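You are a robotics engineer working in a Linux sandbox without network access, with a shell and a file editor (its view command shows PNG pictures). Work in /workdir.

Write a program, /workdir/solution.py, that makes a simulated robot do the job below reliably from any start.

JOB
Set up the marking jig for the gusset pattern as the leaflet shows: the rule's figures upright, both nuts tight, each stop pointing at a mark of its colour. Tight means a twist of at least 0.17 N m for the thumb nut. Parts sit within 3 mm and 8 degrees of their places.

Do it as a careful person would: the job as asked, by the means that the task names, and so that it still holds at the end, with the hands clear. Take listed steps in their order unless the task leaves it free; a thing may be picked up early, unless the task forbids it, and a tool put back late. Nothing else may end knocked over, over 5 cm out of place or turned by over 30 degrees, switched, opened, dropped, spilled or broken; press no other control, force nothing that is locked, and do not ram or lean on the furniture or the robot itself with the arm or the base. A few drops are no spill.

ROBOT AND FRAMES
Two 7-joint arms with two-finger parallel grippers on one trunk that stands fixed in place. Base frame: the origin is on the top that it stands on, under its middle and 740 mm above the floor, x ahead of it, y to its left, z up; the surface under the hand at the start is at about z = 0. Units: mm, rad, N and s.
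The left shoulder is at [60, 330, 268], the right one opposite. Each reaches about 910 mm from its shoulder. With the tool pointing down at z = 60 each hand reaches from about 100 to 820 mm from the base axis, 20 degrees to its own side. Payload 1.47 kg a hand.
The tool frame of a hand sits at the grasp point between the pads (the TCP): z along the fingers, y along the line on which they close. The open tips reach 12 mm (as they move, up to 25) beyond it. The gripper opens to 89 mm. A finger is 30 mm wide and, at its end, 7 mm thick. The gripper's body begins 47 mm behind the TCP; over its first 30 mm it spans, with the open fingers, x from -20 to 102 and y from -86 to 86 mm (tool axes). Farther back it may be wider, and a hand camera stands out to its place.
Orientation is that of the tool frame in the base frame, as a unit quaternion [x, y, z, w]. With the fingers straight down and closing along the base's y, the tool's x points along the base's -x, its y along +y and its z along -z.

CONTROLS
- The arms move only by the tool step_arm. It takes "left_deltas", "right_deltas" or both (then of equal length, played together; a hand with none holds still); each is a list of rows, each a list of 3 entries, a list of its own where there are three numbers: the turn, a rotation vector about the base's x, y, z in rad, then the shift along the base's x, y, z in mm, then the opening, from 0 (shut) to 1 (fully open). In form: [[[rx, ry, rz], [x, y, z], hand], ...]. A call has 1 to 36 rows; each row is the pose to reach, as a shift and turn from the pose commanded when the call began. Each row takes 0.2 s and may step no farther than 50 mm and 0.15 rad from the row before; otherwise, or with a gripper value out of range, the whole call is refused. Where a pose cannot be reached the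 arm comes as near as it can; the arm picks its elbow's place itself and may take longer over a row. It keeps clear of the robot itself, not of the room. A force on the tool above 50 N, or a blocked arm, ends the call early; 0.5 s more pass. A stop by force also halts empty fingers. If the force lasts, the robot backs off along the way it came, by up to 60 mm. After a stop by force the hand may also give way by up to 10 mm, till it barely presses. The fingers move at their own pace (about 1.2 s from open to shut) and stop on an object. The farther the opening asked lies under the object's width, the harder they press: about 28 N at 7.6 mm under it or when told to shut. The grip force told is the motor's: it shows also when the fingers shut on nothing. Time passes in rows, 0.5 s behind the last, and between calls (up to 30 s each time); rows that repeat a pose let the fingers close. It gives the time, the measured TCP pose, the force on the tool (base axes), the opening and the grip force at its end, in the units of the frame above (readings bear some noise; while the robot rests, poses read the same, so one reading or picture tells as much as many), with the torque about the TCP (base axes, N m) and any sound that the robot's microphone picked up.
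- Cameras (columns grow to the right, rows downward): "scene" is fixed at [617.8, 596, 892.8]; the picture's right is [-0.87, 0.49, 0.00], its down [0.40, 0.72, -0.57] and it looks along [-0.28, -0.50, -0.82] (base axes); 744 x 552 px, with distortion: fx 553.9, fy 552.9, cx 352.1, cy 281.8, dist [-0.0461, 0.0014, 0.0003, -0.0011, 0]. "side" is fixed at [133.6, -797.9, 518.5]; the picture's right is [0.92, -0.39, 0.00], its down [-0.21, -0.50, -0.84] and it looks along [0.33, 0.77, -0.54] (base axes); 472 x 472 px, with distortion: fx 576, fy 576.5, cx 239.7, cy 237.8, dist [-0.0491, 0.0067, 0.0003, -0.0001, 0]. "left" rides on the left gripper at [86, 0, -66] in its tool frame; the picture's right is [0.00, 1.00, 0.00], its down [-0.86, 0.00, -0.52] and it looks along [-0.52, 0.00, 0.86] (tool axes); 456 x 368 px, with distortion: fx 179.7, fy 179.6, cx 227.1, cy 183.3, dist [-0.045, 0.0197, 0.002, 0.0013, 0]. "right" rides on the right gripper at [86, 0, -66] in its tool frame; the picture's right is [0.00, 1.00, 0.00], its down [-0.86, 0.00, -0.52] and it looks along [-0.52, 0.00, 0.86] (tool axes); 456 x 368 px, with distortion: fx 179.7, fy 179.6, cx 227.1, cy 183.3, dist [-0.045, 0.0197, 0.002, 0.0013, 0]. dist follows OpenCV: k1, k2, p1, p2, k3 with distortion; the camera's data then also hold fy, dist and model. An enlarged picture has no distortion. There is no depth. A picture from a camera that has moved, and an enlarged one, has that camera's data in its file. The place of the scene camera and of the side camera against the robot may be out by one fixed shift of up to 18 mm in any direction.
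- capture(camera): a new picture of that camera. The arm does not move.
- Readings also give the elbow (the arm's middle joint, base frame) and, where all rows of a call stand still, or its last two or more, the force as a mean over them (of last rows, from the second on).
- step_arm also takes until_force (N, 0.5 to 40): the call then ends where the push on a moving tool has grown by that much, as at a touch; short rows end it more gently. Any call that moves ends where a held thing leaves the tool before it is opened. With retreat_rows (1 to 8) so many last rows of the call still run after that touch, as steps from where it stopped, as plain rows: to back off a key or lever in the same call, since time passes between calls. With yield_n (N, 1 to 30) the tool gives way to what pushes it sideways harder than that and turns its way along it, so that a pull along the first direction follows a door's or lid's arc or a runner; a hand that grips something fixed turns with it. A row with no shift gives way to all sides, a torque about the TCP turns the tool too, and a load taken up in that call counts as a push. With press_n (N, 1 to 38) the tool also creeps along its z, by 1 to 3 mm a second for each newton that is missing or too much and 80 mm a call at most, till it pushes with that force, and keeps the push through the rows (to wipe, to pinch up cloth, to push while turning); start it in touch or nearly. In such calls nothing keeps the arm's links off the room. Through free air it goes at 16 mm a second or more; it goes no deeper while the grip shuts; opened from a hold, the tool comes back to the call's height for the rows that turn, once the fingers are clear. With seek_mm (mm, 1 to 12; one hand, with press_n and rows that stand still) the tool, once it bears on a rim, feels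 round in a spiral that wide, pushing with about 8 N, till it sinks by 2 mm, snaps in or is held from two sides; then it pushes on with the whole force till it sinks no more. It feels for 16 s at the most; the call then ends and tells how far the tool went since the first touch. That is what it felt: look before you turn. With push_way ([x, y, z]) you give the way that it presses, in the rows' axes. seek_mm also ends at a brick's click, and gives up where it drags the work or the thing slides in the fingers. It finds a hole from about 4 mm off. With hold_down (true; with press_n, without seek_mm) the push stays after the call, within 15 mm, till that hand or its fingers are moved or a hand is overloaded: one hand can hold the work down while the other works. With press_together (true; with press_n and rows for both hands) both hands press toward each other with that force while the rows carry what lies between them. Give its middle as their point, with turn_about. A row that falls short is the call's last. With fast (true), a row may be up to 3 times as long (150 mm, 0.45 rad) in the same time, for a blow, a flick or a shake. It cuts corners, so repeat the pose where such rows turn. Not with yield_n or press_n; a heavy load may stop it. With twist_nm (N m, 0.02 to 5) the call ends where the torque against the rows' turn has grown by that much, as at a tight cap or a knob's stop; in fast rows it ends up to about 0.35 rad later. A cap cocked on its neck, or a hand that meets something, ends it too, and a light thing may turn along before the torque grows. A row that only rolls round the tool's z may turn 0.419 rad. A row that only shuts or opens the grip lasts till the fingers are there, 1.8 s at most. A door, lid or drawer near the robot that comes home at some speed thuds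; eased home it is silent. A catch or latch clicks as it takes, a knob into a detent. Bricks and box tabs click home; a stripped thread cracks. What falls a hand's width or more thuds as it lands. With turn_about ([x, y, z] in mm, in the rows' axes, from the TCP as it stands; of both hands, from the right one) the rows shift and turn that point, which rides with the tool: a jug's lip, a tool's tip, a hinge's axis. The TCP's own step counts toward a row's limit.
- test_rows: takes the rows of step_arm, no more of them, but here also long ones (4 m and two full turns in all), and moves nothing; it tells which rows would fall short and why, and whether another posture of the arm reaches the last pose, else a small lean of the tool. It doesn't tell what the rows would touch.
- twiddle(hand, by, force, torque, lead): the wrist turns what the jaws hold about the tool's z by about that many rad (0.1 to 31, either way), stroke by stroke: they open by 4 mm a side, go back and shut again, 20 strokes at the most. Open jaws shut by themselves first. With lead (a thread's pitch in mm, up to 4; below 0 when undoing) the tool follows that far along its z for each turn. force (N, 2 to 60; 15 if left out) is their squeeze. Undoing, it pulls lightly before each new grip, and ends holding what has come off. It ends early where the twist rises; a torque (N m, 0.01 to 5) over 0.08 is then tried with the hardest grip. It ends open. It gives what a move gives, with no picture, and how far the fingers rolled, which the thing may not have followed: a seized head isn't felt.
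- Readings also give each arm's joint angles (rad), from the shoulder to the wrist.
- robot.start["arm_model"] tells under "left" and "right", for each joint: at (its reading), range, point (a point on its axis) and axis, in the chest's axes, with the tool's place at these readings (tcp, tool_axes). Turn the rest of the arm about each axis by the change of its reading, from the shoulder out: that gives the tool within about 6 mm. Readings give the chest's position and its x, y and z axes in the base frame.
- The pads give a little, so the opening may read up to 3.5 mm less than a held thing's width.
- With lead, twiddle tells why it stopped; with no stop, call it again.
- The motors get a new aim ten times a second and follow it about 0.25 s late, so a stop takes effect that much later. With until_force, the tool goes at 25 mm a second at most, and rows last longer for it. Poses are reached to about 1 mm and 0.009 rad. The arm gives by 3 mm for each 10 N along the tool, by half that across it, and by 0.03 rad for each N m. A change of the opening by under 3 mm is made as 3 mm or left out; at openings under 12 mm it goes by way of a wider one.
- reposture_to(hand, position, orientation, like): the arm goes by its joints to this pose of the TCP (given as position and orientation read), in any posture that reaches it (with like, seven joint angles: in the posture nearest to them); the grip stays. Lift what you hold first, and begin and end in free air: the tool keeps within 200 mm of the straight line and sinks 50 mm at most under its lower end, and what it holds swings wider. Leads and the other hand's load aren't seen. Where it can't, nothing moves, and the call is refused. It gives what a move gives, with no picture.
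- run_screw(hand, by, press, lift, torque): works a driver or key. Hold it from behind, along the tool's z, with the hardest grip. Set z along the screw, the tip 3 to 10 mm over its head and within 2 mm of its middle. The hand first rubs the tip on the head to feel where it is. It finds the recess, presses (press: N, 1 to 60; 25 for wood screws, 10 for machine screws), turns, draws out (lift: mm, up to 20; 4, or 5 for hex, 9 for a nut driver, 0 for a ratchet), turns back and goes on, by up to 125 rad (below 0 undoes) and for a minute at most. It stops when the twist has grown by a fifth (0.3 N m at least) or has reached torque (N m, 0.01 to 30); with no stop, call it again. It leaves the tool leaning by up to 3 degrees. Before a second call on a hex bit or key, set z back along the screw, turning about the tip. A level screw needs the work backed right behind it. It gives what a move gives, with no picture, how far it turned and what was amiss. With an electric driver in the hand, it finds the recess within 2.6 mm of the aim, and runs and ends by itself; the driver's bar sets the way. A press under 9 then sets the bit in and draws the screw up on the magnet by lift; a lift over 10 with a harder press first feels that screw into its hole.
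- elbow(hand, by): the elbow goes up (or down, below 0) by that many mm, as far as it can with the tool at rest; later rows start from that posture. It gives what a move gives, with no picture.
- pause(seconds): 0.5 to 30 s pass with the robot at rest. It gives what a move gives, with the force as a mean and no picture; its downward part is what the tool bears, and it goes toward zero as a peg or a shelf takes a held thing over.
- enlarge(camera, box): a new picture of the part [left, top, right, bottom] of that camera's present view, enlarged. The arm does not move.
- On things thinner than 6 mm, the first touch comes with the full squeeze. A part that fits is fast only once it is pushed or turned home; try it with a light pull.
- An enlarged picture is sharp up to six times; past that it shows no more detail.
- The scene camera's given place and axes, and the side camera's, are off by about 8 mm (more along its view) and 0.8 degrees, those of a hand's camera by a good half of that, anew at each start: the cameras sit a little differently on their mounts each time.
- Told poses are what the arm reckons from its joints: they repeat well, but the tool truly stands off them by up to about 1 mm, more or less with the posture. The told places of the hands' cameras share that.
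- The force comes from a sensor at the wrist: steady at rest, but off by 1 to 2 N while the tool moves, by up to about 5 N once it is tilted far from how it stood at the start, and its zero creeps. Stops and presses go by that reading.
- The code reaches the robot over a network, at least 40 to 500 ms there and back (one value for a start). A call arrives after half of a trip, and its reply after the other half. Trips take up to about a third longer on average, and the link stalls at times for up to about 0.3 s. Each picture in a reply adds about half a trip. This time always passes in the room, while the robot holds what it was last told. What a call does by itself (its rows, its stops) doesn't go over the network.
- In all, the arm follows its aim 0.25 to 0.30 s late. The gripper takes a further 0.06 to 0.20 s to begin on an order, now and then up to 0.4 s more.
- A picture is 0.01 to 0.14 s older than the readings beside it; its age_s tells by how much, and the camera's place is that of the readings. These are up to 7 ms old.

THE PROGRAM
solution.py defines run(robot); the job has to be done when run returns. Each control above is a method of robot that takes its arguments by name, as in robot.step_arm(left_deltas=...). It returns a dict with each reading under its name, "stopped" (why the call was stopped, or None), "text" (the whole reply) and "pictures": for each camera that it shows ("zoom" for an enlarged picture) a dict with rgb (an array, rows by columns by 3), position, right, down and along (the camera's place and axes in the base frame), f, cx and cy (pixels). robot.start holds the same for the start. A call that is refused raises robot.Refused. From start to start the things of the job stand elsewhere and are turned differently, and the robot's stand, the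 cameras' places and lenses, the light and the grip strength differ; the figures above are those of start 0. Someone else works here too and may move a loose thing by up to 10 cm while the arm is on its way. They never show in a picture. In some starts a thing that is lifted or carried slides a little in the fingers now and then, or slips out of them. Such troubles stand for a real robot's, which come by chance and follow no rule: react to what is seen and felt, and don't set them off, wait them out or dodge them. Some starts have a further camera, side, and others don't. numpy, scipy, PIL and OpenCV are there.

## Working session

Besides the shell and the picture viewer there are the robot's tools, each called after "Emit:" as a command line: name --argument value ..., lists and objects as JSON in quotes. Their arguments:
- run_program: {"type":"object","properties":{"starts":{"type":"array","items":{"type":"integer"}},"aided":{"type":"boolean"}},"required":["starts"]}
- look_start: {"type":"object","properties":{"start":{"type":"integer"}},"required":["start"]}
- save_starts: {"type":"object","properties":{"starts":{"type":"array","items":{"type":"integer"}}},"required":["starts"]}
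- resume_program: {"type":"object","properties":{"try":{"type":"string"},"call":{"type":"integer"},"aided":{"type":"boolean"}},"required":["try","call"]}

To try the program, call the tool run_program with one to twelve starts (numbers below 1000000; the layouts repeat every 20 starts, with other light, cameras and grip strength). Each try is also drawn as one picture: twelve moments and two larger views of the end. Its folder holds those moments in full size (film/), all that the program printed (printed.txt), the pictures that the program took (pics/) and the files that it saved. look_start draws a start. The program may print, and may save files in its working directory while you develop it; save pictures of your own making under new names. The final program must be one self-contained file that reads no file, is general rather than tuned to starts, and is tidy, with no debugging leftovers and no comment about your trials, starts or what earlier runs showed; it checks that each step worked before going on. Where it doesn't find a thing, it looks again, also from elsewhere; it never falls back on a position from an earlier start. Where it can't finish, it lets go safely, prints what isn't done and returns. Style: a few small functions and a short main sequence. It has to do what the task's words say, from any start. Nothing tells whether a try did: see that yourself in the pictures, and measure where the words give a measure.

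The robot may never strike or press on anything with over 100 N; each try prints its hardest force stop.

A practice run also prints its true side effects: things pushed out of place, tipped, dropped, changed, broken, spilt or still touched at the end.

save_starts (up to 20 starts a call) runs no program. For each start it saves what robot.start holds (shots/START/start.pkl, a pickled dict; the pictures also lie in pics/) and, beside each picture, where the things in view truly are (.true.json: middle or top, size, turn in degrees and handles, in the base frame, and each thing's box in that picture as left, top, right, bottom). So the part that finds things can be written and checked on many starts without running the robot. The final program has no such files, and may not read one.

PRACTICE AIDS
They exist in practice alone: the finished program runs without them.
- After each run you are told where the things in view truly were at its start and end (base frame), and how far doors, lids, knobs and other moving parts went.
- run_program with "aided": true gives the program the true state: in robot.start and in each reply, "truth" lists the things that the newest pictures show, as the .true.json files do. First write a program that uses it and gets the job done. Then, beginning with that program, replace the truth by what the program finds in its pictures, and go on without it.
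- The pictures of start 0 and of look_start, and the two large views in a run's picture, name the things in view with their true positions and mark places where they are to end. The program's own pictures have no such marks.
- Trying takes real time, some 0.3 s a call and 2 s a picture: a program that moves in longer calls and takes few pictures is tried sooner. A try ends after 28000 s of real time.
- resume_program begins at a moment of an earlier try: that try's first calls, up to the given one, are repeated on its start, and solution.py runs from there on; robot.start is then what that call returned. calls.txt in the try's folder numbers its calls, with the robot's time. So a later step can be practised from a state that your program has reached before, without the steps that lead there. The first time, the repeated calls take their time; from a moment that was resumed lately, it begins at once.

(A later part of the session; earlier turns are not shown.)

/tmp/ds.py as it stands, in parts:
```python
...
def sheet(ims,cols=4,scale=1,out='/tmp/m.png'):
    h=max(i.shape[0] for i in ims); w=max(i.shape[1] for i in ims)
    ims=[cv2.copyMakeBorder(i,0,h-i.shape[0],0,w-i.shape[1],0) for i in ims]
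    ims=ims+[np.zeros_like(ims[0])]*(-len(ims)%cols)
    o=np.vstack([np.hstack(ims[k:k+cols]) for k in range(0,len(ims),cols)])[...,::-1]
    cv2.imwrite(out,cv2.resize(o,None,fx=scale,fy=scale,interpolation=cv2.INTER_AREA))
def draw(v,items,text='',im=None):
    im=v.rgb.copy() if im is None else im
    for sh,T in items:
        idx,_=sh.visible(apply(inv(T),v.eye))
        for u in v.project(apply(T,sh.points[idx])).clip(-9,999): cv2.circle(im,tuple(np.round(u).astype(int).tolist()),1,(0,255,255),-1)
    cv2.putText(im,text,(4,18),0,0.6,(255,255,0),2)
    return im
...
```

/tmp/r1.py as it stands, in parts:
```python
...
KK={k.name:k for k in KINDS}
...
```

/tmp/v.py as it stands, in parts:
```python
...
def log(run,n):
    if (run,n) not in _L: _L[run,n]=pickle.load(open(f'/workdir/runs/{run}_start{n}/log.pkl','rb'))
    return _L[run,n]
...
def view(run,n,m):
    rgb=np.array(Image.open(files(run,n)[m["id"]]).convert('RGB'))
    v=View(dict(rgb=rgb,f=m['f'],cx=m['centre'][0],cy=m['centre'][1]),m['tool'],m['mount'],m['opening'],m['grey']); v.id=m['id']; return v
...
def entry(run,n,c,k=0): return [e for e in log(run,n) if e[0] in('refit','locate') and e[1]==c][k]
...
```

```bash
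cd /workdir; cat src/h_work.py src/z_dev.py
```

```text
# ---------------------------------------------------------------- moving a part

RISE, HOVER = 45, 25
STUD_THREAD = 6


def offset(kind, T, goal, height_share=0.6):
    """How far the farthest corner of a part lies from where it would be at the goal; height counts less."""
    corners = kind.shape.corners * (Z if kind.likeness > 2 else 1)
    misses = [apply(T, corners) - apply(goal @ turn, corners) for turn in kind.turns[:2]]
    return norm(np.array(misses) * (1, 1, height_share), axis=2).max(1).min()


def scaled(kind, spread):
    """The spread of a small part's pose as it is for this kind: the longer it is, the less it can be turned."""
    return np.array(spread) * np.repeat((1, min(1, 50 / kind.shape.radius)), 3)


def look_at(bench, arm, part, spread, views=()):
    """Take one more picture of a part that lies about where it is expected, and correct its pose."""
    views = [*views, arm.zoom(part.centre, 1.15 * part.shape.radius + 8)]
    merit, T = refit(part.kind, part.pose, views, bench.beside(part), scaled(part.kind, spread))
    if merit < 0.55:
        bench.forget(part)
        raise Trouble(f"the {part.kind.name} is not where it was expected")
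    part.pose = T
    return views


def reach_for(bench, arm, part, grasp_pose):
    """Bring the open fingers around the part, looking twice on the way."""
    expected, spread = part.pose, (2, 2, 1.5, 1, 1, 3)
    travel(bench, arm, lookout(part.pose @ grasp_pose))
    views = look_at(bench, arm, part, spread)
    if arm.feel(backed(part.pose @ grasp_pose, 35), 10) > 3:
        raise Trouble(f"something is in the way of the {part.kind.name}")
    look_at(bench, arm, part, spread, views)
    distance, angle = gap(part.pose, expected)
    if distance > 6 or angle > 8:
        raise Trouble(f"the {part.kind.name} has moved")
    if arm.feel(part.pose @ grasp_pose, 2.5, 4) > 3:
        raise Trouble(f"the fingers don't get around the {part.kind.name}")


def take(bench, leg):
    """Grip the part and lift it."""
    arm, part, grasp = leg.arm, leg.take.part, leg.grasp
    part.pose = leg.take.pose
    reach_for(bench, arm, part, grasp.pose)
    arm.grip(grasp.width - part.kind.squeeze)
    if not arm.grips(grasp.width):
        raise Trouble(f"the fingers missed the {part.kind.name}")
    arm.part, arm.hold = part, inv(arm.pose) @ part.pose
    arm.hold[1, 3] = inv(grasp.pose)[1, 3]
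    if arm.feel(lifted(arm.pose, RISE), 5, 12) > 5 or not arm.grips(grasp.width):
        raise Trouble(f"the {part.kind.name} did not come up")


def aim(bench, leg):
    """See how the part sits in the fingers and where the jig lies; returns the tool's pose with the part at its end."""
    arm, part, kind = leg.arm, leg.take.part, leg.take.part.kind
    part.pose = arm.pose @ arm.hold
    views = [arm.zoom(part.centre, 1.15 * part.shape.radius + 12)]
    merit, T = 0, arm.pose @ arm.hold
    for spread in ((2, 0.5, 2, 1, 2, 1), (8, 0.5, 6, 1.5, 14, 1.5)):
        if merit < 0.7:
            found = refit(kind, arm.pose @ arm.hold, views, bench.beside(part), scaled(kind, spread), arm.pose)
            merit, T = max((merit, T), found, key=first)
    if not arm.grips(leg.grasp.width) or (merit < 0.5 and leg.give.place is not None):
        raise Trouble(f"the {kind.name} has slipped")
    if merit >= 0.5:
        part.pose, arm.hold = T, inv(arm.pose) @ T
    if leg.give.place is None:
        return leg.give.pose @ inv(arm.hold)
    if not kind.bite:
        views.append(arm.zoom(apply(bench.jig.pose, leg.give.place[:3, 3]), 130))
    follow_jig(bench, views)
    return bench.jig.pose @ leg.give.place @ inv(arm.hold)


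def line_up(bench, leg, height):
    """Hold the part this high right over its end; returns the tool's pose with the part there."""
    arm, part = leg.arm, leg.take.part
    for look in range(4):
        goal = aim(bench, leg)
        if look and offset(part.kind, part.pose, lifted(goal @ arm.hold, height), 0.2) < 0.8:
            break
        if Space(bench.things(part)).clearance(leg.grasp.hand, lifted(goal, 1.3 * leg.give.slack), 1) < -1.5:
            raise Trouble(f"the {part.kind.name} has slid too far in the fingers")
        arm.feel(lifted(goal, height))
    return goal


def lower(arm, goal, slack):
    """Lower the hand to within the slack of the goal's height; after a touch, go on from where it has given way to."""
    for force in (4, 6, 9):
        if arm.feel(goal, 1.5, force) < slack:
            return True
        goal = lifted(arm.pose, goal[2, 3] - arm.pose[2, 3])
    return False


def true_up(arm, goal):
    """Slide a part that stands free sideways till the hand is within a millimetre of the goal."""
    for _ in range(4):
        arm.settle()
        miss = (goal - arm.pose)[:3, 3] * (1, 1, 0)
        if norm(miss) < 0.9:
            break
        arm.play([shifted(arm.pose, 0.8 * miss)])


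def deliver(bench, leg):
    """Carry the part over its end, line it up, and lower it till it or a finger touches."""
    arm, part, kind = leg.arm, leg.take.part, leg.take.part.kind
    entry = 0 if leg.give.place is None else kind.entry
    travel(bench, arm, lifted(leg.give.pose @ inv(arm.hold), kind.entry + HOVER))
    for _ in range(3):
        goal = line_up(bench, leg, max(entry, leg.give.slack) + 6)
        down = lower(arm, lifted(goal, -1.5), leg.give.slack + 4.5)
        if not down and entry and not kind.bite and arm.grips(leg.grasp.width):
            arm.seek()
            down = arm.pose[2, 3] < goal[2, 3] + 3
        if down:
            if leg.give.place is not None and not entry:
                true_up(arm, goal)
            part.pose = goal @ arm.hold
            return
        arm.feel(lifted(goal, entry + 12), 5, 12)
    raise Trouble(f"the {kind.name} does not go in")


def let_go(arm, opening):
    arm.part = None
    arm.grip(opening)
    start = arm.pose
    arm.feel(backed(start, 35), 5, 10)
    arm.play(rows_between(arm.pose, lookout(start), 25))


def put_back(bench, leg):
    """After trouble: lower what the hand still holds where it came from, let go, and have the part looked for."""
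    arm, part = leg.arm, leg.take.part
    if arm.part and arm.grips(leg.grasp.width):
        with contextlib.suppress(Trouble):
            if gap(arm.pose @ arm.hold, leg.take.pose)[0] > 15:
                travel(bench, arm, lifted(leg.take.pose @ inv(arm.hold), RISE))
        arm.feel(lifted(arm.pose, -arm.pose[2, 3]), 3, 4)
    if arm.part:
        part.pose = arm.pose @ arm.hold
        part.pose[2, 3] = min(part.pose[2, 3], 25)
    let_go(arm, leg.grasp.opening)
    bench.forget(part)


def move(bench, leg):
    """Do one leg and see where the part has come to lie. A stance that fails is kept in mind."""
    for step, stance in ((take, leg.take), (deliver, leg.give)):
        try:
            step(bench, leg)
        except Trouble:
            bench.setbacks.append((leg.arm, stance))
            put_back(bench, leg)
            raise
    let_go(leg.arm, leg.grasp.opening)
    leg.take.part.moves += 1
    look_at(bench, leg.arm, leg.take.part, (1.5, 1.5, 1, 2, 2, 2))


def put_in_place(bench, kind, place):
    """Bring a part of this kind to its place, given in the jig's frame, and return it."""
    for _ in range(8):
        if bench.hints or not bench.loose(kind):
            search(bench)
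        for part in bench.parts:
            if part.kind is kind and offset(kind, part.pose, bench.jig.pose @ place) < kind.leeway:
                part.place, bench.setbacks = place, []
                return part
        if not bench.loose(kind):
            raise Trouble(f"the {kind.name} was not found")
        leg = plan_move(bench, kind, place)
        try:
            move(bench, leg)
        except JigMoved:
            raise
        except Trouble as trouble:
            print(f"Trying again: {trouble}.")
    raise Trouble(f"the {kind.name} could not be fitted")


# ---------------------------------------------------------------- the nuts

def plan_strokes(bench, nut):
    """An arm, the grasp with which its strokes on the nut begin, and how far it is free to roll from there."""
    space = Space(bench.things(nut))
    grasps = np.array([pointing_down(0, 0, fingertip(24) - 2.5) @ turn for turn in NUT.turns])
    arms = sorted(bench.arms, key=lambda arm: arm.distance_to(nut.centre) + 200 * arm.parked)
    for steps, arm in itertools.product((10, 6, 3), arms):
        costs = [strain(arm, T, space) + 9 * (space.clearance(hand_shape(38), T, 3) < 3) for T in nut.pose @ grasps]
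        for cost, k in sorted((np.roll(costs, -k)[:steps + 1].max(), k) for k in range(len(grasps))):
            if cost < 2.5:
                make_way(bench, arm)
                arm.asked, stroke = 36, nut.pose @ np.roll(grasps, -k, 0)[:steps + 1]
                if way_to(bench, arm, lookout(stroke[0]), stroke):
                    return arm, grasps[k], steps * 2 * np.pi / len(grasps)
    raise Trouble("no hand has room to turn the nut")


def screw_on(bench, x):
    """Set a nut on the stud at this x, screw it down until the twist rises, and give it one more hard stroke."""
    nut = put_in_place(bench, NUT, flat(x, 23, 23 + STUD_THREAD))
    nut.pose, seat = bench.jig.pose @ nut.place, lifted(nut.place, -STUD_THREAD)
    arm, grasp_pose, sweep = plan_strokes(bench, nut)
    travel(bench, arm, lookout(nut.pose @ grasp_pose))
    for distance in (35, 0):
        follow_jig(bench, [arm.zoom(nut.centre, 130)])
        if arm.feel(backed(nut.pose @ grasp_pose, distance), 5, 4) > 2.5:
            let_go(arm, 36)
            bench.forget(nut)
            raise Trouble("the fingers don't get around the nut")
    start = arm.pose
    firm = any(arm.stroke(start, sweep, 0.2) for _ in range(int(2 * np.pi * (STUD_THREAD + 2) / sweep)))
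    arm.stroke(start, 0.7, 0.26)
    let_go(arm, 36)
    follow_jig(bench, [arm.zoom(nut.centre, 130)])
    nut.pose = bench.jig.pose @ seat
    look_at(bench, arm, nut, (0.5, 0.5, 3, 1, 1, 1))
    if not firm or offset(NUT, nut.pose, bench.jig.pose @ seat, 1) > 4:
        raise Trouble("a nut is not tight")
    nut.place = seat


# ---------------------------------------------------------------- the job

def read_marks(bench):
    """For each kind of stop, the slots (their x in the jig) that face the pattern's marks of its colour."""
    pattern = next(part for part in bench.parts if part.kind is PATTERN)
    arm = min(bench.arms, key=lambda arm: arm.distance_to(pattern.centre) + 200 * arm.parked)
    views = []
    for turn in (0, 90, -90, 45):
        look_from(bench, arm, pattern.centre, 260, turn)
        views += [arm.zoom(apply(pattern.pose, (x, 20, 2)), 85) for x in (-65, 65)]
        T = fit(pattern.shape, pattern.pose, views, (2, 2, 0.5, 0.1, 0.1, 0.5), bench.beside(pattern))
        slots = {kind: SLOTS[marks_seen(kind.colours, apply(T, PATTERN.marks), views) > 0.45] for kind in STOPS}
        if all(len(slots[kind]) == kind.count for kind in STOPS):
            return slots
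    raise Trouble("the pattern's marks could not be read")


def disturbed(bench):
    """Look over the jig from two sides; returns the parts that have left their places."""
    found = []
    for side in (-1, 1):
        parts = [part for part in bench.parts if part.place is not None and part.kind not in (RULE, PATTERN, NUT)
                 and side * (part.place[0, 3] - 1) > 0]
        middle = apply(bench.jig.pose, (90 * side, 0, 20))
        arm, shots = min(bench.arms, key=lambda arm: arm.distance_to(middle) + 200 * arm.parked), []
        for turn in (-70, 70):
            look_from(bench, arm, middle, 280, turn)
            shots.append([arm.zoom(middle, 150)] + [arm.zoom(part.centre, 1.15 * part.shape.radius + 15) for part in parts])
        wide_views, *close_views = map(list, zip(*shots))
        follow_jig(bench, wide_views)
        for part, views in zip(parts, close_views):
            merit, T = refit(part.kind, part.pose, views, bench.beside(part), (1.5, 1.5, 1, 2, 2, 2))
            if merit < 0.55 or offset(part.kind, T, part.pose) > part.kind.leeway:
                found.append(part)
    return found


def recheck(bench):
    """See that all parts are still in their places, and put back those that aren't."""
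    for _ in range(2):
        strays = disturbed(bench)
        for part in strays:
            bench.forget(part)
            persist(bench, put_in_place, part.kind, part.place)
        if not strays:
            break


def persist(bench, step, *arguments):
    """Do a step of the job; after trouble, take stock anew and try again."""
    for attempt in range(4):
        try:
            if attempt or not bench.trays:
                take_stock(bench, attempt)
            return step(bench, *arguments)
        except Trouble as trouble:
            if attempt == 3:
                raise
            print(f"Looking again: {trouble}.")


def assemble(bench):
    """The leaflet's steps, in its order."""
    persist(bench, put_in_place, RULE, flat(0, 23, 20))
    for x in (-168, 168):
        persist(bench, screw_on, x)
    persist(bench, put_in_place, FENCE, flat(-165, -40, 20))
    persist(bench, put_in_place, PATTERN, flat(0, -23, 20))
    for kind, slots in persist(bench, read_marks).items():
        for x in slots:
            persist(bench, put_in_place, kind, flat(x, 52, 20))
    persist(bench, put_in_place, SQUARE, flat(38, -20.2, 22))
    for x in (-85, 108):
        persist(bench, put_in_place, WEIGHT, flat(x, -27, 22))
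    persist(bench, put_in_place, PENCIL, flat(172, -45, 6))
    persist(bench, recheck)


def run(robot):
    bench = Bench(robot)
    try:
        assemble(bench)
        print("The jig is set up.")
    except Trouble as trouble:
        undone = [kind.name for kind in KINDS if bench.loose(kind) or kind in bench.missing()]
        print(f"Not done: {trouble}. Still to be fitted: {', '.join(undone) or 'nothing'}.")
    for arm in bench.arms:
        with contextlib.suppress(Trouble):
            park(bench, arm)


# ================================================================ DEV ONLY
import pickle as _pk, time as _tm, traceback as _tb
_F = open("dev.txt", "w", buffering=1); _LOG = []; _S = {"n": 0, "t": 0, "truth": [], "bench": None}
def _say(*a): print(f"[{_S['n']:4d} {_S['t']:6.0f}]", *a, file=_F)
class _Spy:
    def __init__(s, r): s.r, s.start, s.Refused = r, r.start, r.Refused
    def __getattr__(s, name):
        def call(**k):
            _S["n"] += 1
            try: r = getattr(s.r, name)(**k)
            except s.r.Refused as e: _say("REFUSED", name, str(e)[:200]); raise
            _S["t"] = r.get("time_s", _S["t"])
            if r.get("truth"): _S["truth"] = r["truth"]
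            side = k.get("hand") or ("left" if "left_deltas" in k else "right")
            if r.get("stopped") or r.get("sound") or r.get("sounds"):
                _say("   stop", name, side, str(r.get("stopped"))[:110], r.get(side + "_position"), r.get(side + "_contact_force"), r.get("sound") or r.get("sounds") or "")
            if name == "test_rows":
                for key in r:
                    if "fall short" in key: _say("   test", key[:5], len(k[side + "_deltas"]), str(r[key])[:130])
            return r
        return call
def _p(T): return f"{T[:3, 3].round(1)} yaw{np.degrees(yaw_of(T)):.1f} up{np.degrees(np.arccos(T[2, 2].clip(-1, 1))):.1f}"
def _tr(kind, T):
    c = apply(T, kind.shape.centre); w = kind.name.split()
    ts = [t for t in _S["truth"] if all(x in t["name"] for x in w)]
    if not ts: return ""
    t = min(ts, key=lambda t: norm(c - t["centre"])); e = c - t["centre"]
    return f"| err {e.round(1)} tyaw {t['yaw']} ttilt {t.get('tilt')}" if norm(e) < 30 else "| no truth near"
def _vs(views): return [dict(id=v.id, f=v.f, centre=v.centre, tool=v.tool, mount=v.mount, opening=v.opening, grey=v.grey) for v in views]
def _os(others): return [(o.kind.name if o.kind else [k for k, v in globals().items() if v is o.shape][0], o.pose) for o in others]
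def _wrap(name, after=None, before=None, owner=None):
    f = getattr(owner, name) if owner else globals()[name]
    def g(*a, **k):
        if before: before(*a, **k)
        t = _tm.process_time()
        try: r = f(*a, **k)
        except Trouble as e:
            if not getattr(e, "said", 0): e.said = 1; _say("TROUBLE in", name, e)
            raise
        if after: after(r, _tm.process_time() - t, *a, **k)
        return r
    setattr(owner, name, g) if owner else globals().__setitem__(name, g)
_wrap("picture", lambda v, dt, *a: setattr(v, "id", _S["n"]), owner=Arm)
_depth = [0]
def _refit(r, dt, kind, T, views, others, spread, axes=None):
    if _depth[0]: return
    _LOG.append(("refit", _S["n"], kind.name, T, _vs(views), _os(others), spread, axes, r))
    _say(f"   see {kind.name} m{r[0]:.2f} d{(r[1][:3, 3] - T[:3, 3]).round(1)} a{gap(T, r[1])[1]:.1f} {_p(r[1])}", _tr(kind, r[1]))
_wrap("refit", _refit)
def _locate(r, dt, kind, place, views, others, hint=None):
    _depth[0] = 0; _LOG.append(("locate", _S["n"], kind.name, place, _vs(views), _os(others), hint, r))
    _say(f"   locate {kind.name} at {place.round()} m{r[0]:.2f} {_p(r[1])} {dt:.1f}s", _tr(kind, r[1]))
_wrap("locate", _locate, lambda *a: _depth.__setitem__(0, 1))
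def _leg(leg, dt, *a):
    g = leg.grasp
    _say(f"LEG {leg.take.part.kind.name} {leg.arm.side} from {_p(leg.take.pose)} w{g.width:.1f}/{g.opening:.0f} gc{g.cost:.1f} lean{lean_of(leg.take.pose @ g.pose):.0f}>{lean_of(leg.give.pose @ g.pose):.0f} str {leg.take.strain(leg.arm):.1f} {leg.give.strain(leg.arm):.1f} tight {leg.take.tightness(g):.1f} {leg.give.tightness(g):.1f}", "SEAT" if leg.give.place is not None else "REST", _p(leg.give.pose), f"{dt:.1f}s")
_wrap("plan_move", _leg)
def _state(b): return [(o.kind.name if o.kind else None, o.pose, o.place) for o in b.things()]
_wrap("choose_leg", None, lambda b, *a: _LOG.append(("state", _S["n"], _state(b), b.top)))
_wrap("feel", lambda r, dt, arm, goal, *a: r > 0.01 and _say(f"   feel short {r:.1f} at {arm.pose[:3, 3].round(1)} F{arm.reading('contact_force')}"), owner=Arm)
_wrap("play", lambda r, dt, arm, poses, **k: not r and not k and _say(f"   PLAY failed {arm.side} {np.round(gap(arm.pose, poses[-1]), 1)} q{arm.reading('joint angles').round(2)}"), owner=Arm)
_wrap("grip", lambda r, dt, arm, w: _say(f"   grip {w:.1f} -> {arm.opening} {arm.reading('gripper_force')}N F{arm.reading('contact_force')} at {arm.pose[:3, 3].round(1)} q{arm.reading('joint angles').round(1)}"), owner=Arm)
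_wrap("raise_elbow", lambda r, dt, arm: _say(f"   elbow {arm.side} q{arm.reading('joint angles').round(1)} {arm.reading('elbow')}"), owner=Arm)
_wrap("stroke", lambda r, dt, arm, *a: _say(f"   stroke {a[1]:.1f} {r} {arm.pose[:3, 3].round(1)}"), owner=Arm)
_wrap("set_camera", lambda r, dt, b, arm, *a: _say("camera", arm.side, r, _p(b.jig.pose), (inv(MOUNT) @ arm.mount)[:3, 3].round(1)))
_wrap("seek", lambda r, dt, arm: _say(f"   SEEK {arm.pose[:3, 3].round(1)} F{arm.reading('contact_force')}"), owner=Arm)
_wrap("true_up", lambda r, dt, arm, goal: _say(f"   trued {(arm.pose - goal)[:3, 3].round(1)}"))
_wrap("resurvey", lambda r, dt, b, *a: _say("RESURVEY", _p(b.jig.pose), [_p(t.pose) for t in b.trays]))
_wrap("move_jig", None, lambda b, T: _say(f"   jig d{(T[:3, 3] - b.jig.pose[:3, 3]).round(1)} a{gap(T, b.jig.pose)[1]:.2f}"), owner=Bench)
_wrap("search", lambda r, dt, b, *a: _say("searched; missing", [k.name for k in b.missing()], "leaflet", _p(b.leaflet.pose), "trays", [_p(t.pose) for t in b.trays]))
_wrap("put_in_place", lambda r, dt, b, kind, place: _say(f"PLACED {kind.name} off {offset(kind, r.pose, b.jig.pose @ place):.1f}"))
_wrap("read_marks", lambda r, dt, b: _say("marks", {k.name: (v / 25.4 + 6).round() for k, v in r.items()}))
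_wrap("plan_strokes", lambda r, dt, *a: _say("STROKES", r[0].side, round(r[2], 2)))
_wrap("disturbed", lambda r, dt, b: _say("disturbed", [p.kind.name for p in r]))
for _n in ("take", "deliver", "move", "screw_on", "go", "look_from", "survey", "recheck", "take_stock"): _wrap(_n)
_run = run
def run(robot):
    _LOG.append(("start", {k: v for k, v in robot.start.items() if k not in ("truth",)}))
    try: _run(_Spy(robot))
    except Exception: _say(_tb.format_exc()); raise
    finally: _pk.dump(_LOG, open("log.pkl", "wb"))
```

```bash
cd /workdir; export OMP_NUM_THREADS=1 OPENBLAS_NUM_THREADS=1; cat /tmp/v.py; cat /tmp/g.sh; python /tmp/v.py 023:21:124:2:3 023:21:476 023:21:800:1:2
```

```text
# v.py RUN:START:CALL ...  -> draws the last view of the refit/locate logged at that call (raw + overlay + colour classes)
exec(open('/tmp/r1.py').read().rsplit("if __name__",1)[0])
from PIL import Image
_L={}
def log(run,n):
    if (run,n) not in _L: _L[run,n]=pickle.load(open(f'/workdir/runs/{run}_start{n}/log.pkl','rb'))
    return _L[run,n]
import glob
@functools.cache
def files(run,n):
    d=f'/workdir/runs/{run}_start{n}'
    ids=[int(l.split()[0]) for l in open(d+'/calls.txt') if 'enlarge' in l]
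    return dict(zip(ids,sorted(glob.glob(d+'/pics/*_zoom.png'),key=lambda f:int(os.path.basename(f).split('_')[0]))))
def view(run,n,m):
    rgb=np.array(Image.open(files(run,n)[m["id"]]).convert('RGB'))
    v=View(dict(rgb=rgb,f=m['f'],cx=m['centre'][0],cy=m['centre'][1]),m['tool'],m['mount'],m['opening'],m['grey']); v.id=m['id']; return v
def others(os_): return [Thing(KK[k].shape,T,KK[k]) if k in KK else Thing(globals()[k],T) for k,T in os_]
PAL=dict(table=(70,90,130),pale=(200,200,200),cream=(255,245,190),wood=(170,130,90),dark=(30,30,30),brown=(100,50,20),red=(255,0,0),gold=(255,200,0),blue=(0,0,255),green=(0,200,0))
def classes(v): return np.array([PAL[n] for n in NAMES],'u1')[v.shades]
def entry(run,n,c,k=0): return [e for e in log(run,n) if e[0] in('refit','locate') and e[1]==c][k]
if __name__=='__main__':
    ims=[]
    for a in sys.argv[1:]:
        run,n,c,*k=a.split(':'); e=entry(run,int(n),int(c),int(k[0]) if k else 0)
        for m in e[4][-(int(k[1]) if len(k)>1 else 1):]:
            v=view(run,int(n),m); ims+=[draw(v,[(KK[e[2]].shape,e[-1][1])],f'{n}:{c} {e[-1][0]:.2f}'),classes(v)]
    sheet(ims,4,0.8)
#!/bin/bash
# g.sh RUN START FROM TO  -> condensed dev.txt between call numbers
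awk -v a=$3 -v b=$4 '{n=substr($0,2,4)+0; if(n>=a&&n<=b)print}' /workdir/runs/$1_start$2/dev.txt | sed -E 's/stop step_arm (left|right) stopped in row ([0-9]+) \((left|right) hand\): the force on the tool changed by as much as was asked; the commanded pose now ?l?i? ?/touch r\2 /; s/ +/ /g; s/\[ /[/g; s/ttilt/tt/; s/\| no truth near//' | cut -c1-${5:-190}
```

View /tmp/m.png

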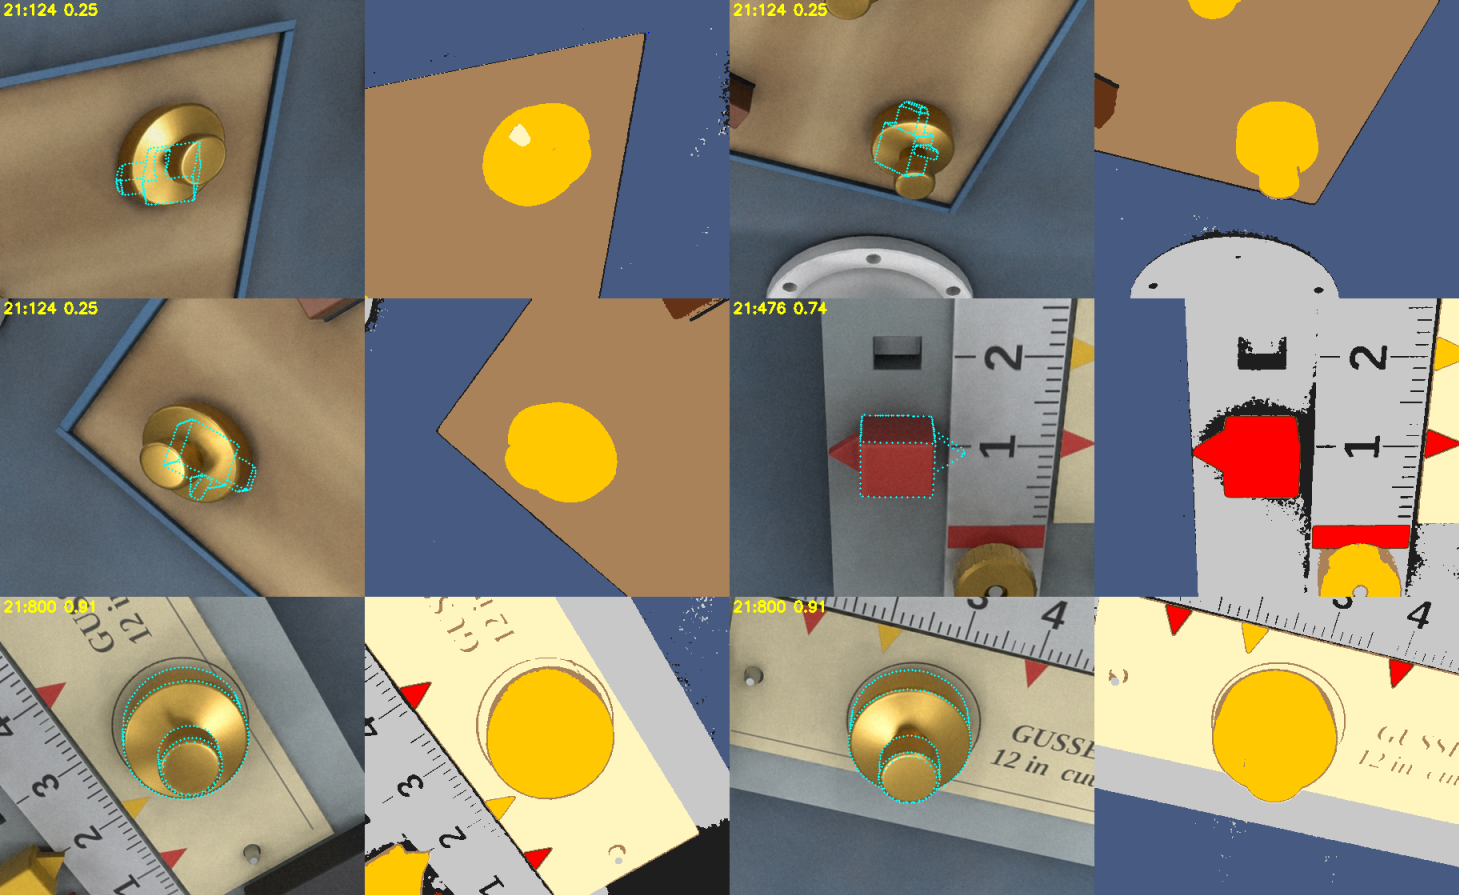

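```bash
/tmp/g.sh 023 23 255 560
```

```text
[257 432] stroke 2.6 False [194.4 273.5 52.8]
[260 446] stroke 2.6 False [193.9 274.2 51.7]
[263 460] stroke 2.6 False [193.7 274.1 53.1]
[266 474] stroke 2.6 False [194.2 273.9 52.7]
[269 487] stroke 2.6 False [194.3 273.6 51.9]
[272 502] stroke 2.6 False [194. 273.8 52.9]
[275 516] stroke 2.6 False [194.1 273.8 52.3]
[278 530] stroke 2.6 False [194.3 273.7 51.7]
[281 544] stroke 2.6 False [193.6 274. 53.3]
[284 558] stroke 2.6 False [193.9 273.9 52. ]
[286 577] stop twiddle right the twist at the wrist rose to the torque asked for [194.1, 274.1, 53.4] [-1.0, -0.1, -0.1] 
[287 578] stroke 2.6 True [194.1 274.1 53.4]
[290 588] stroke 0.7 False [193.9 273.4 52.6]
[291 588] grip 36.0 -> 36.0 0.0N F[-0.6 -0.2 0.2] at [193.9 273.4 52.6] q[1.1 0.7 0.4 1.6 -0.3 0.9 0.3]
[294 592] jig d[0.2 0.7 0.1] a0.04
[295 592] see nut m0.81 d[0.2 0.1 0.9] a0.0 [194.6 274.2 24.9] yaw2.5 up0.0 | err [0.6 0.2 1.9] tyaw 62.0 tt 0
[301 608] elbow left q[-0.3 -0.5 -0.5 2.3 -0.2 1.3 0.2] [-35.1 323.1 550. ]
[303 608] LEG nut left from [516.3 421.3 12.6] yaw-20.4 up90.0 w24.0/35 gc1.1 lean40>50 str 0.4 0.8 tight 0.7 0.6 REST [464. 120. 0.] yaw60.0 up0.0 4.3s
[306 614] see nut m0.85 d[-0.4 0.4 -0.2] a0.1 [516. 421.8 12.5] yaw135.7 up90.0 
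[308 618] see nut m0.82 d[0.3 -0.2 -0.5] a0.3 [516.2 421.5 11.9] yaw143.3 up90.2 
[310 624] grip 16.0 -> 23.6 26.9N F[0.2 0.1 0.3] at [494.6 433. 30.3] q[-0. 0.3 -0.3 2.5 1.8 0.6 0.7]
[315 638] see nut m0.85 d[-0. -0.7 -0.2] a0.2 [463.1 117.7 32. ] yaw60.1 up0.3 
[317 640] see nut m0.83 d[0. -0.1 -0.1] a0.0 [464.5 119.9 11.2] yaw60.0 up0.3 
[318 642] touch r8 [474.2, 138.2, 27.6] [-0.2, 0.6, 0.2] 
[319 643] feel short 4.6 at [473.9 138.1 27.6] F[0.1 0.7 0. ]
[320 645] grip 35.0 -> 34.4 0.0N F[0. 0.7 0.1] at [473.9 138.1 27.6] q[0.1 0.6 0. 2. 0.8 1.2 -2.6]
[323 648] see nut m0.74 d[0.4 0.8 -0.2] a2.0 [4.644e+02 1.208e+02 -2.000e-01] yaw60.0 up2.0 
[325 648] LEG nut left from [4.644e+02 1.208e+02 -2.000e-01] yaw135.0 up2.0 w24.0/35 gc0.1 lean2>0 str 0.0 0.0 tight 0.3 0.0 SEAT [530.1 288.6 29.9] yaw92.5 up0.0 0.6s
[328 654] see nut m0.77 d[0.5 -0.2 -0.2] a3.1 [4.649e+02 1.205e+02 -4.000e-01] yaw138.0 up2.0 
[330 658] see nut m0.78 d[-0. 0.5 -1.7] a0.2 [464.8 121.1 -2.1] yaw138.1 up1.8 
[332 664] grip 16.0 -> 24.0 27.5N F[-0.2 0.3 0. ] at [465.7 121.3 27.2] q[0.5 0.3 -0. 2.3 0. 0.6 -0.3]
[336 670] see nut m0.87 d[0.4 0.3 -0.9] a0.4 [530.7 289. 61.1] yaw92.7 up0.5 
[337 670] jig d[0.2 -1.1 -0.9] a0.05
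[339 672] see nut m0.88 d[0.2 0.3 -0.4] a0.2 [531.1 286.9 40.6] yaw92.3 up0.7 
[340 672] jig d[-0.2 -0. -0.2] a0.02
[342 673] see nut m0.88 d[0.1 0.2 -0.2] a0.0 [529.9 288. 40.9] yaw92.3 up0.3 
[343 673] jig d[-0.1 -0.1 -0.1] a0.01
[345 678] grip 35.0 -> 34.8 0.1N F[0. 0.4 -0.1] at [529.5 286.3 57.9] q[0.2 0.3 -0.1 2.2 0. 0.6 -1.5]
[348 681] see nut m0.75 d[-0.2 -3.1 -0.6] a1.5 [529.9 284.3 28. ] yaw92.5 up1.6 
[348 681] PLACED nut off 3.1
[349 681] STROKES left 2.62
[352 688] jig d[-0.6 0.1 -0.1] a0.18
[354 692] jig d[-0.5 0.2 -0. ] a0.09
[358 705] stroke 2.6 False [529.4 287.9 51.3]
[361 719] stroke 2.6 False [529.5 287. 50.7]
[364 733] stroke 2.6 False [529.1 286.5 50.8]
[367 747] stroke 2.6 False [529.2 287. 51.3]
[370 761] stroke 2.6 False [529.1 287.4 51. ]
[373 776] stroke 2.6 False [529.5 287.1 50.9]
[376 790] stroke 2.6 False [529.3 286.4 50.7]
[379 804] stroke 2.6 False [529.6 287.3 51.3]
[382 818] stroke 2.6 False [529. 286.9 50.4]
[385 832] stroke 2.6 False [529.4 286.9 51. ]
[388 846] stroke 2.6 False [529.2 286.8 51.1]
[391 860] stroke 2.6 False [529.2 287.3 51.4]
[394 874] stroke 2.6 False [529.2 286.7 51. ]
[397 888] stroke 2.6 False [528.9 287. 51.8]
[400 902] stroke 2.6 False [528.7 286.4 50.7]
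[403 916] stroke 2.6 False [529.5 286.9 51.2]
[406 931] stroke 2.6 False [528.3 288. 51.3]
[409 944] stroke 2.6 False [528.2 288. 50.9]
[412 958] stroke 2.6 False [530. 287.5 51. ]
[415 970] stroke 0.7 False [528.9 286.8 50.8]
[416 971] grip 36.0 -> 35.6 0.1N F[0.1 0.4 -0.1] at [528.9 286.8 50.8] q[0.2 0.3 -0.1 2.2 0. 0.6 0.7]
[419 975] jig d[0.5 -0.2 -0.1] a0.10
[420 975] see nut m0.78 d[0.1 0. -2.7] a0.0 [529.6 287.1 19.7] yaw2.3 up0.0 
[420 975] TROUBLE in screw_on a nut is not tight
[432 988] elbow right q[-0.3 -0.5 -0.5 2.3 -0.2 1.3 0.2] [-36. -324.8 550.1]
[438 992] jig d[0. 0. 0.] a0.00
[438 992] RESURVEY [363. 256.4 -0.5] yaw2.4 up0.1 ['[3.374e+02 5.379e+02 1.000e-01] yaw-0.2 up0.0', '[363.8 -90.5 -0. ] yaw10.1 up0.1']
[474 1014] locate try square at [253. -72. 20.] m0.81 [247.8 -89.8 7.6] yaw-0.6 up0.0 4.1s | err [-0.2 0.1 -0.1] tyaw 0.0 tt 0
[474 1014] locate weight at [329. -177. 20.] m0.87 [325.5 -177. 6.5] yaw-73.7 up0.0 2.2s | err [0.5 -0. -0.4] tyaw 9.0 tt 0
[474 1014] locate weight at [420. -167. 20.] m0.87 [418.7 -166.5 7.1] yaw47.2 up0.0 2.3s | err [0.7 0.5 0.2] tyaw 116.0 tt 0
[474 1014] locate yellow stop at [403. -103. 20.] m0.94 [406.7 -107.8 21.1] yaw-79.5 up0.0 0.8s | err [0.3 0.4 0. ] tyaw -80.0 tt 0
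[474 1014] locate red stop at [423. -34. 20.] m0.86 [427.7 -29.7 15.2] yaw102.6 up90.0 0.9s | err [0.7 0.1 0.2] tyaw -15.0 tt 90
[474 1014] locate red stop at [533. -206. 20.] m0.87 [525. -205. 7.6] yaw-78.6 up90.0 0.7s | err [0.5 0.1 -0.4] tyaw 6.0 tt 90
[474 1014] locate red stop at [334. -51. 20.] m0.88 [337.1 -55.5 19. ] yaw179.3 up0.0 1.1s | err [0.2 -0. -0.1] tyaw 180.0 tt 0
[474 1014] locate blue stop at [565. -78. 20.] m0.89 [559.2 -75.4 7.9] yaw-141.9 up90.0 1.0s | err [0.5 0. -0.1] tyaw 67.0 tt 90
[474 1014] locate blue stop at [348. -16. 20.] m0.82 [350.7 -10.4 14.7] yaw123.7 up90.0 3.9s | err [0.6 -0.2 -0.3] tyaw 4.0 tt 90
[480 1046] elbow left q[-0.3 -0.5 -0.5 2.3 -0.2 1.3 0.2] [-36. 324.9 550.2]
[498 1062] locate pattern at [338. 597. 22.] m0.85 [336.3 598.6 20.7] yaw-0.3 up0.0 1.0s | err [-0.7 -1.4 -0.3] tyaw 0.0 tt 0
[498 1062] locate pencil at [227. 459. 61.] m0.84 [226.8 461.3 5.6] yaw-5.9 up0.0 0.7s | err [0.8 -0.7 -1.4] tyaw -90.0 tt 0
[498 1062] locate fence at [309. 465. 20.] m0.88 [317. 460.8 21.1] yaw89.6 up0.0 1.0s | err [1. -1.2 0. ] tyaw -90.0 tt 0
[511 1086] locate yellow stop at [429. 8. 20.] m0.93 [429.3 6.4 18.8] yaw-162.5 up0.0 0.8s | err [-1. -1.3 -0.3] tyaw -162.0 tt 0
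[511 1086] searched; missing [] leaflet [577. 197. 0.] yaw-0.5 up0.0 trays ['[3.37e+02 5.39e+02 1.00e-01] yaw-0.3 up0.0', '[3.639e+02 -9.040e+01 1.000e-01] yaw10.1 up0.1']
[511 1086] searched; missing [] leaflet [577. 197. 0.] yaw-0.5 up0.0 trays ['[3.37e+02 5.39e+02 1.00e-01] yaw-0.3 up0.0', '[3.639e+02 -9.040e+01 1.000e-01] yaw10.1 up0.1']
[511 1086] PLACED nut off 0.0
[512 1086] STROKES left 2.62
[515 1091] jig d[-0.5 0.7 0.1] a0.07
[517 1095] jig d[-0.2 0.6 0. ] a0.06
[521 1108] stroke 2.6 False [529.2 286.5 51.7]
[524 1122] stroke 2.6 False [529.2 287.4 51. ]
[527 1136] stroke 2.6 False [528.8 287.5 51. ]
[530 1151] stroke 2.6 False [529.2 287.1 50.9]
[533 1165] stroke 2.6 False [529. 287.1 51.6]
[536 1180] stroke 2.6 False [529.2 287.5 51.2]
[539 1194] stroke 2.6 False [529.1 287.5 50.9]
[542 1208] stroke 2.6 False [528.9 286.4 51.2]
[545 1222] stroke 2.6 False [529.4 287.2 51. ]
[548 1236] stroke 2.6 False [530. 287.1 51. ]
[551 1250] stroke 2.6 False [529.1 286.8 51.6]
[554 1264] stroke 2.6 False [529.9 287.3 51.5]
[557 1278] stroke 2.6 False [529.4 287.3 50.7]
[560 1292] stroke 2.6 False [529.6 286.9 50.7]
```

```bash
cd /workdir; export OMP_NUM_THREADS=1 OPENBLAS_NUM_THREADS=1; python /tmp/v.py 023:23:295 023:23:342 023:23:348 023:23:420; /tmp/g.sh 023 23 560 2000 | grep -v "stroke 2.6 False" | grep -v locate | head -70; grep -n "twiddle" runs/023_start23/calls.txt | sed -n '14,22p' | cut -c1-400
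```

```text
[578 1374] stroke 0.7 False [529.5 287.6 51.3]
[579 1375] grip 36.0 -> 35.6 0.1N F[0.3 0.2 -0.2] at [529.5 287.6 51.3] q[0.2 0.3 -0.1 2.2 0. 0.6 0.7]
[582 1378] jig d[0.2 -0.4 -0.1] a0.11
[583 1378] see nut m0.79 d[0.2 0.1 -2.3] a0.0 [529.7 287.2 20.4] yaw2.3 up0.1 
[583 1378] TROUBLE in screw_on a nut is not tight
[595 1396] elbow right q[-0.3 -0.5 -0.5 2.3 -0.2 1.3 0.2] [-35.9 -325. 550. ]
[601 1402] jig d[0. 0. 0.] a0.00
[601 1402] RESURVEY [362.5 256.5 -0.4] yaw2.3 up0.1 ['[3.371e+02 5.389e+02 1.000e-01] yaw-0.6 up0.0', '[3.61e+02 -9.04e+01 1.00e-01] yaw10.4 up0.1']
[619 1435] elbow left q[-0.3 -0.5 -0.5 2.3 -0.2 1.3 0.2] [-37.1 325. 549.8]
[650 1479] elbow right q[-0.3 -0.5 -0.5 2.3 -0.2 1.3 0.2] [-35. -323. 549.8]
[701 1533] elbow left q[-0.3 -0.5 -0.5 2.3 -0.2 1.3 0.2] [-35.8 324.9 550.1]
[713 1550] searched; missing [] leaflet [577. 197. 0.] yaw-0.5 up0.0 trays ['[3.369e+02 5.388e+02 1.000e-01] yaw-0.3 up0.0', '[3.639e+02 -9.060e+01 2.000e-01] yaw10.3 up0.1']
[713 1550] searched; missing [] leaflet [577. 197. 0.] yaw-0.5 up0.0 trays ['[3.369e+02 5.388e+02 1.000e-01] yaw-0.3 up0.0', '[3.639e+02 -9.060e+01 2.000e-01] yaw10.3 up0.1']
[713 1550] PLACED nut off 0.0
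[714 1550] STROKES left 2.62
[717 1555] jig d[0.1 0.6 -0. ] a0.01
[719 1560] jig d[-0.4 0.5 -0.2] a0.07
[780 1838] stroke 0.7 False [529. 287.8 51.8]
[781 1839] grip 36.0 -> 36.0 0.1N F[0.1 0.2 -0.5] at [529. 287.8 51.8] q[0.2 0.3 -0.1 2.2 0. 0.6 0.7]
[784 1842] jig d[0.5 -0.4 0.2] a0.06
[785 1842] see nut m0.78 d[-0.2 0.3 -3.1] a0.1 [529.5 287.2 19.6] yaw2.3 up0.2 
[785 1842] TROUBLE in screw_on a nut is not tight
[797 1856] elbow right q[-0.3 -0.5 -0.5 2.3 -0.2 1.3 0.2] [-35.1 -324. 550. ]
[803 1860] jig d[0. 0. 0.] a0.00
[803 1860] RESURVEY [363.3 256.7 -0.6] yaw2.3 up0.1 ['[337.3 535.9 0. ] yaw-0.2 up0.0', '[3.646e+02 -9.070e+01 3.000e-01] yaw10.2 up0.0']
[845 1906] elbow left q[-0.3 -0.5 -0.5 2.3 -0.2 1.3 0.2] [-35.8 325. 550. ]
[876 1946] searched; missing [] leaflet [577. 197. 0.] yaw-0.5 up0.0 trays ['[337. 538.8 0. ] yaw-0.3 up0.0', '[3.637e+02 -9.040e+01 3.000e-01] yaw10.1 up0.0']
[876 1946] searched; missing [] leaflet [577. 197. 0.] yaw-0.5 up0.0 trays ['[337. 538.8 0. ] yaw-0.3 up0.0', '[3.637e+02 -9.040e+01 3.000e-01] yaw10.1 up0.0']
[876 1946] PLACED nut off 0.0
[877 1946] STROKES left 2.62
[880 1951] jig d[-0.7 0.4 0.1] a0.02
[882 1955] jig d[-0.3 0.3 -0.1] a0.02
[943 2233] stroke 0.7 False [528.9 287.4 51.6]
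[944 2234] grip 36.0 -> 36.0 0.0N F[0.3 0.3 -0.5] at [528.9 287.4 51.6] q[0.2 0.3 -0.1 2.2 0. 0.6 0.7]
[947 2238] jig d[0.1 -0.1 0.1] a0.01
[948 2238] see nut m0.77 d[-0.1 0.1 -2.3] a0.1 [529.2 287.2 20.5] yaw2.3 up0.2 
[948 2238] TROUBLE in screw_on a nut is not tight
283:283 556.9 s twiddle
286:286 576.6 s twiddle
289:289 586.5 s twiddle
357:357 703.7 s twiddle
360:360 717.8 s twiddle
363:363 732.0 s twiddle
366:366 746.1 s twiddle
369:369 760.2 s twiddle
372:372 774.4 s twiddle
```

View /tmp/m.png

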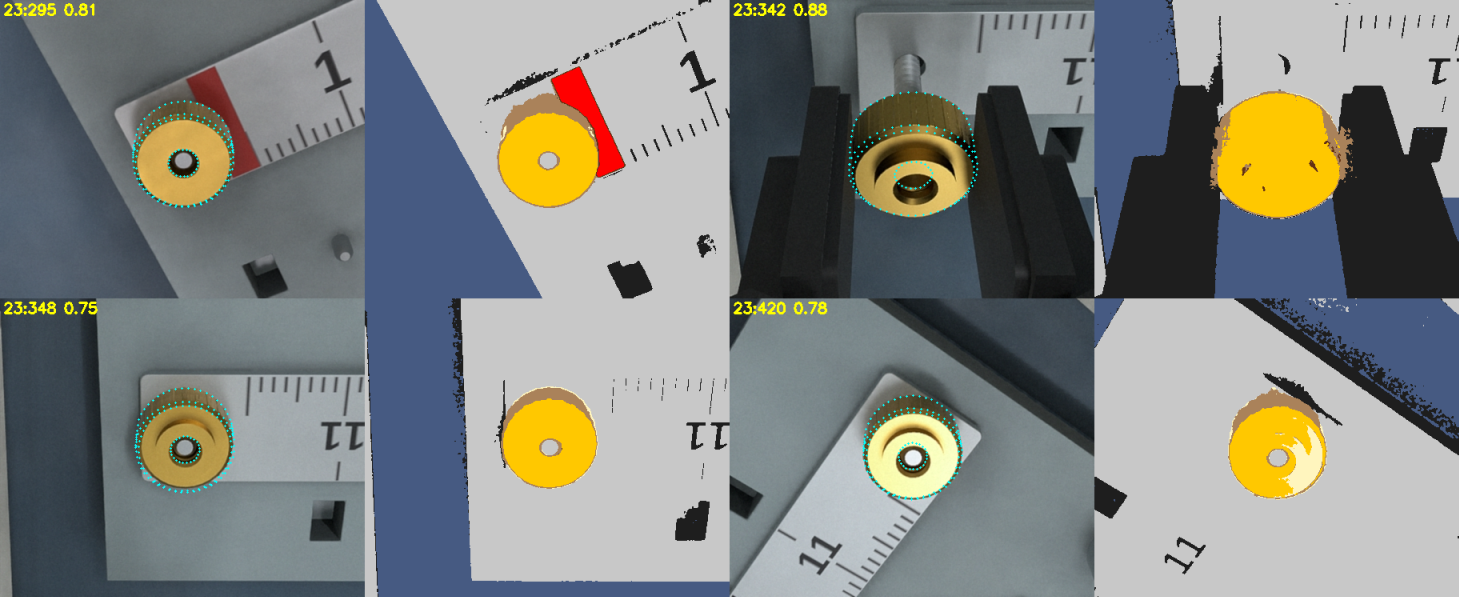

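```bash
cd /workdir; export OMP_NUM_THREADS=1 OPENBLAS_NUM_THREADS=1; cat /tmp/r1.py; /tmp/g.sh 023 23 0 150 | grep -i "nut" ; /tmp/g.sh 023 21 0 150 | grep "red stop"
```

```text
exec(open('/tmp/ds.py').read())
KK={k.name:k for k in KINDS}
class Mock:
    class Refused(Exception): pass
    def __init__(s,n): s.start=pickle.load(open(f'/workdir/shots/{n}/start.pkl','rb'))
def bench_at(run,n,call):
    LOG=pickle.load(open(f'/workdir/runs/{run}_start{n}/log.pkl','rb'))
    st=[e for e in LOG if e[0]=='state' and e[1]<=call][-1]
    b=Bench(Mock(n%20 if not os.path.exists(f'/workdir/shots/{n}') else n)); s=st[2]; b.top=st[3]
    b.jig=Thing(JIG,s[2][1]); b.leaflet=Thing(LEAFLET,s[3][1]); b.trays=[Thing(LEFT_TRAY,s[4][1]),Thing(RIGHT_TRAY,s[5][1])]
    b.parts=[Thing(KK[k].shape,T,KK[k],pl) for k,T,pl in s[6:]]
    return b,LOG
if __name__=='__main__':
    b,LOG=bench_at('015',0,717)
    v=[e for e in LOG if e[0]=='refit'][-1][4][-1]
    arm=b.arms[0]; arm.pose=v['tool']; print(arm.pose.round(2))
    arm.reply=dict(arm.reply); arm.reply['left_joint angles']=[1.9,.5,-.9,2.1,.6,.6,.3]
    goal=pointing_down(290,600,280,np.radians(230))
    tw=arm.chain.twist_to(arm.reading('joint angles'),goal); print(tw)
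    space=Space(b.things()); hand=hand_shape(90)
    for T in [arm.pose,goal]+rows_between(lifted(arm.pose,100),goal,48,tw):
        print(T[:3,3].round(),round(space.clearance(hand,T,30),1),round(space.clearance(WRIST,arm.wrist(T),30),1),round((arm.distance_to(apply(T,(0,0,-250)))-200)/4,1))
[80 118] locate nut at [408. 461. 20.] m0.87 [406.6 460.2 13. ] yaw-120.5 up0.0 0.8s | err [0.6 -0.8 -0.1] tyaw -90.0 tt 0
[80 118] locate nut at [504. 423. 20.] m0.67 [516.3 421.3 12.6] yaw-20.4 up90.0 3.8s 
[124 151] locate red stop at [591. -333. 20.] m0.90 [605.1 -336.9 8.5] yaw30.2 up90.0 1.2s | err [-1.8 -1.8 0.5] tyaw -66.0 tt 90
[124 151] locate red stop at [389. -306. 20.] m0.93 [385.6 -306.4 21.6] yaw-107.3 up0.0 0.8s | err [-1.7 -1.1 0.5] tyaw -108.0 tt 0
[124 151] locate red stop at [431. -428. 20.] m0.75 [427.5 -424.8 21.8] yaw72.6 up0.0 3.6s | err [6.8 -4.1 0.7] tyaw -108.0 tt 0
```

```bash
cd /workdir; export OMP_NUM_THREADS=1 OPENBLAS_NUM_THREADS=1; python - <<'E'
import sys
sys.argv=['x']
exec(open('/tmp/v.py').read().split("if __name__=='__main__':\n    ims")[0])
ims=[]
for n,c,kn,k in ((23,80,'nut',1),(21,124,'red stop',2)):
    e=[e for e in log('023',n) if e[0]=='locate' and e[1]==c and e[2]==kn and e[-1][0]>0.6][k]
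    for m in e[4]:
        v=view('023',n,m); ims+=[draw(v,[(KK[e[2]].shape,e[-1][1])],f'{n}:{c} {e[-1][0]:.2f}')]
for n,c in ((23,308),(23,317),(23,330)):
    e=entry('023',n,c); v=view('023',n,e[4][-1]); ims+=[draw(v,[(KK[e[2]].shape,e[-1][1])],f'{n}:{c} {e[-1][0]:.2f}')]
sheet(ims,3,1.0)
E
```

```text
(no output)
```

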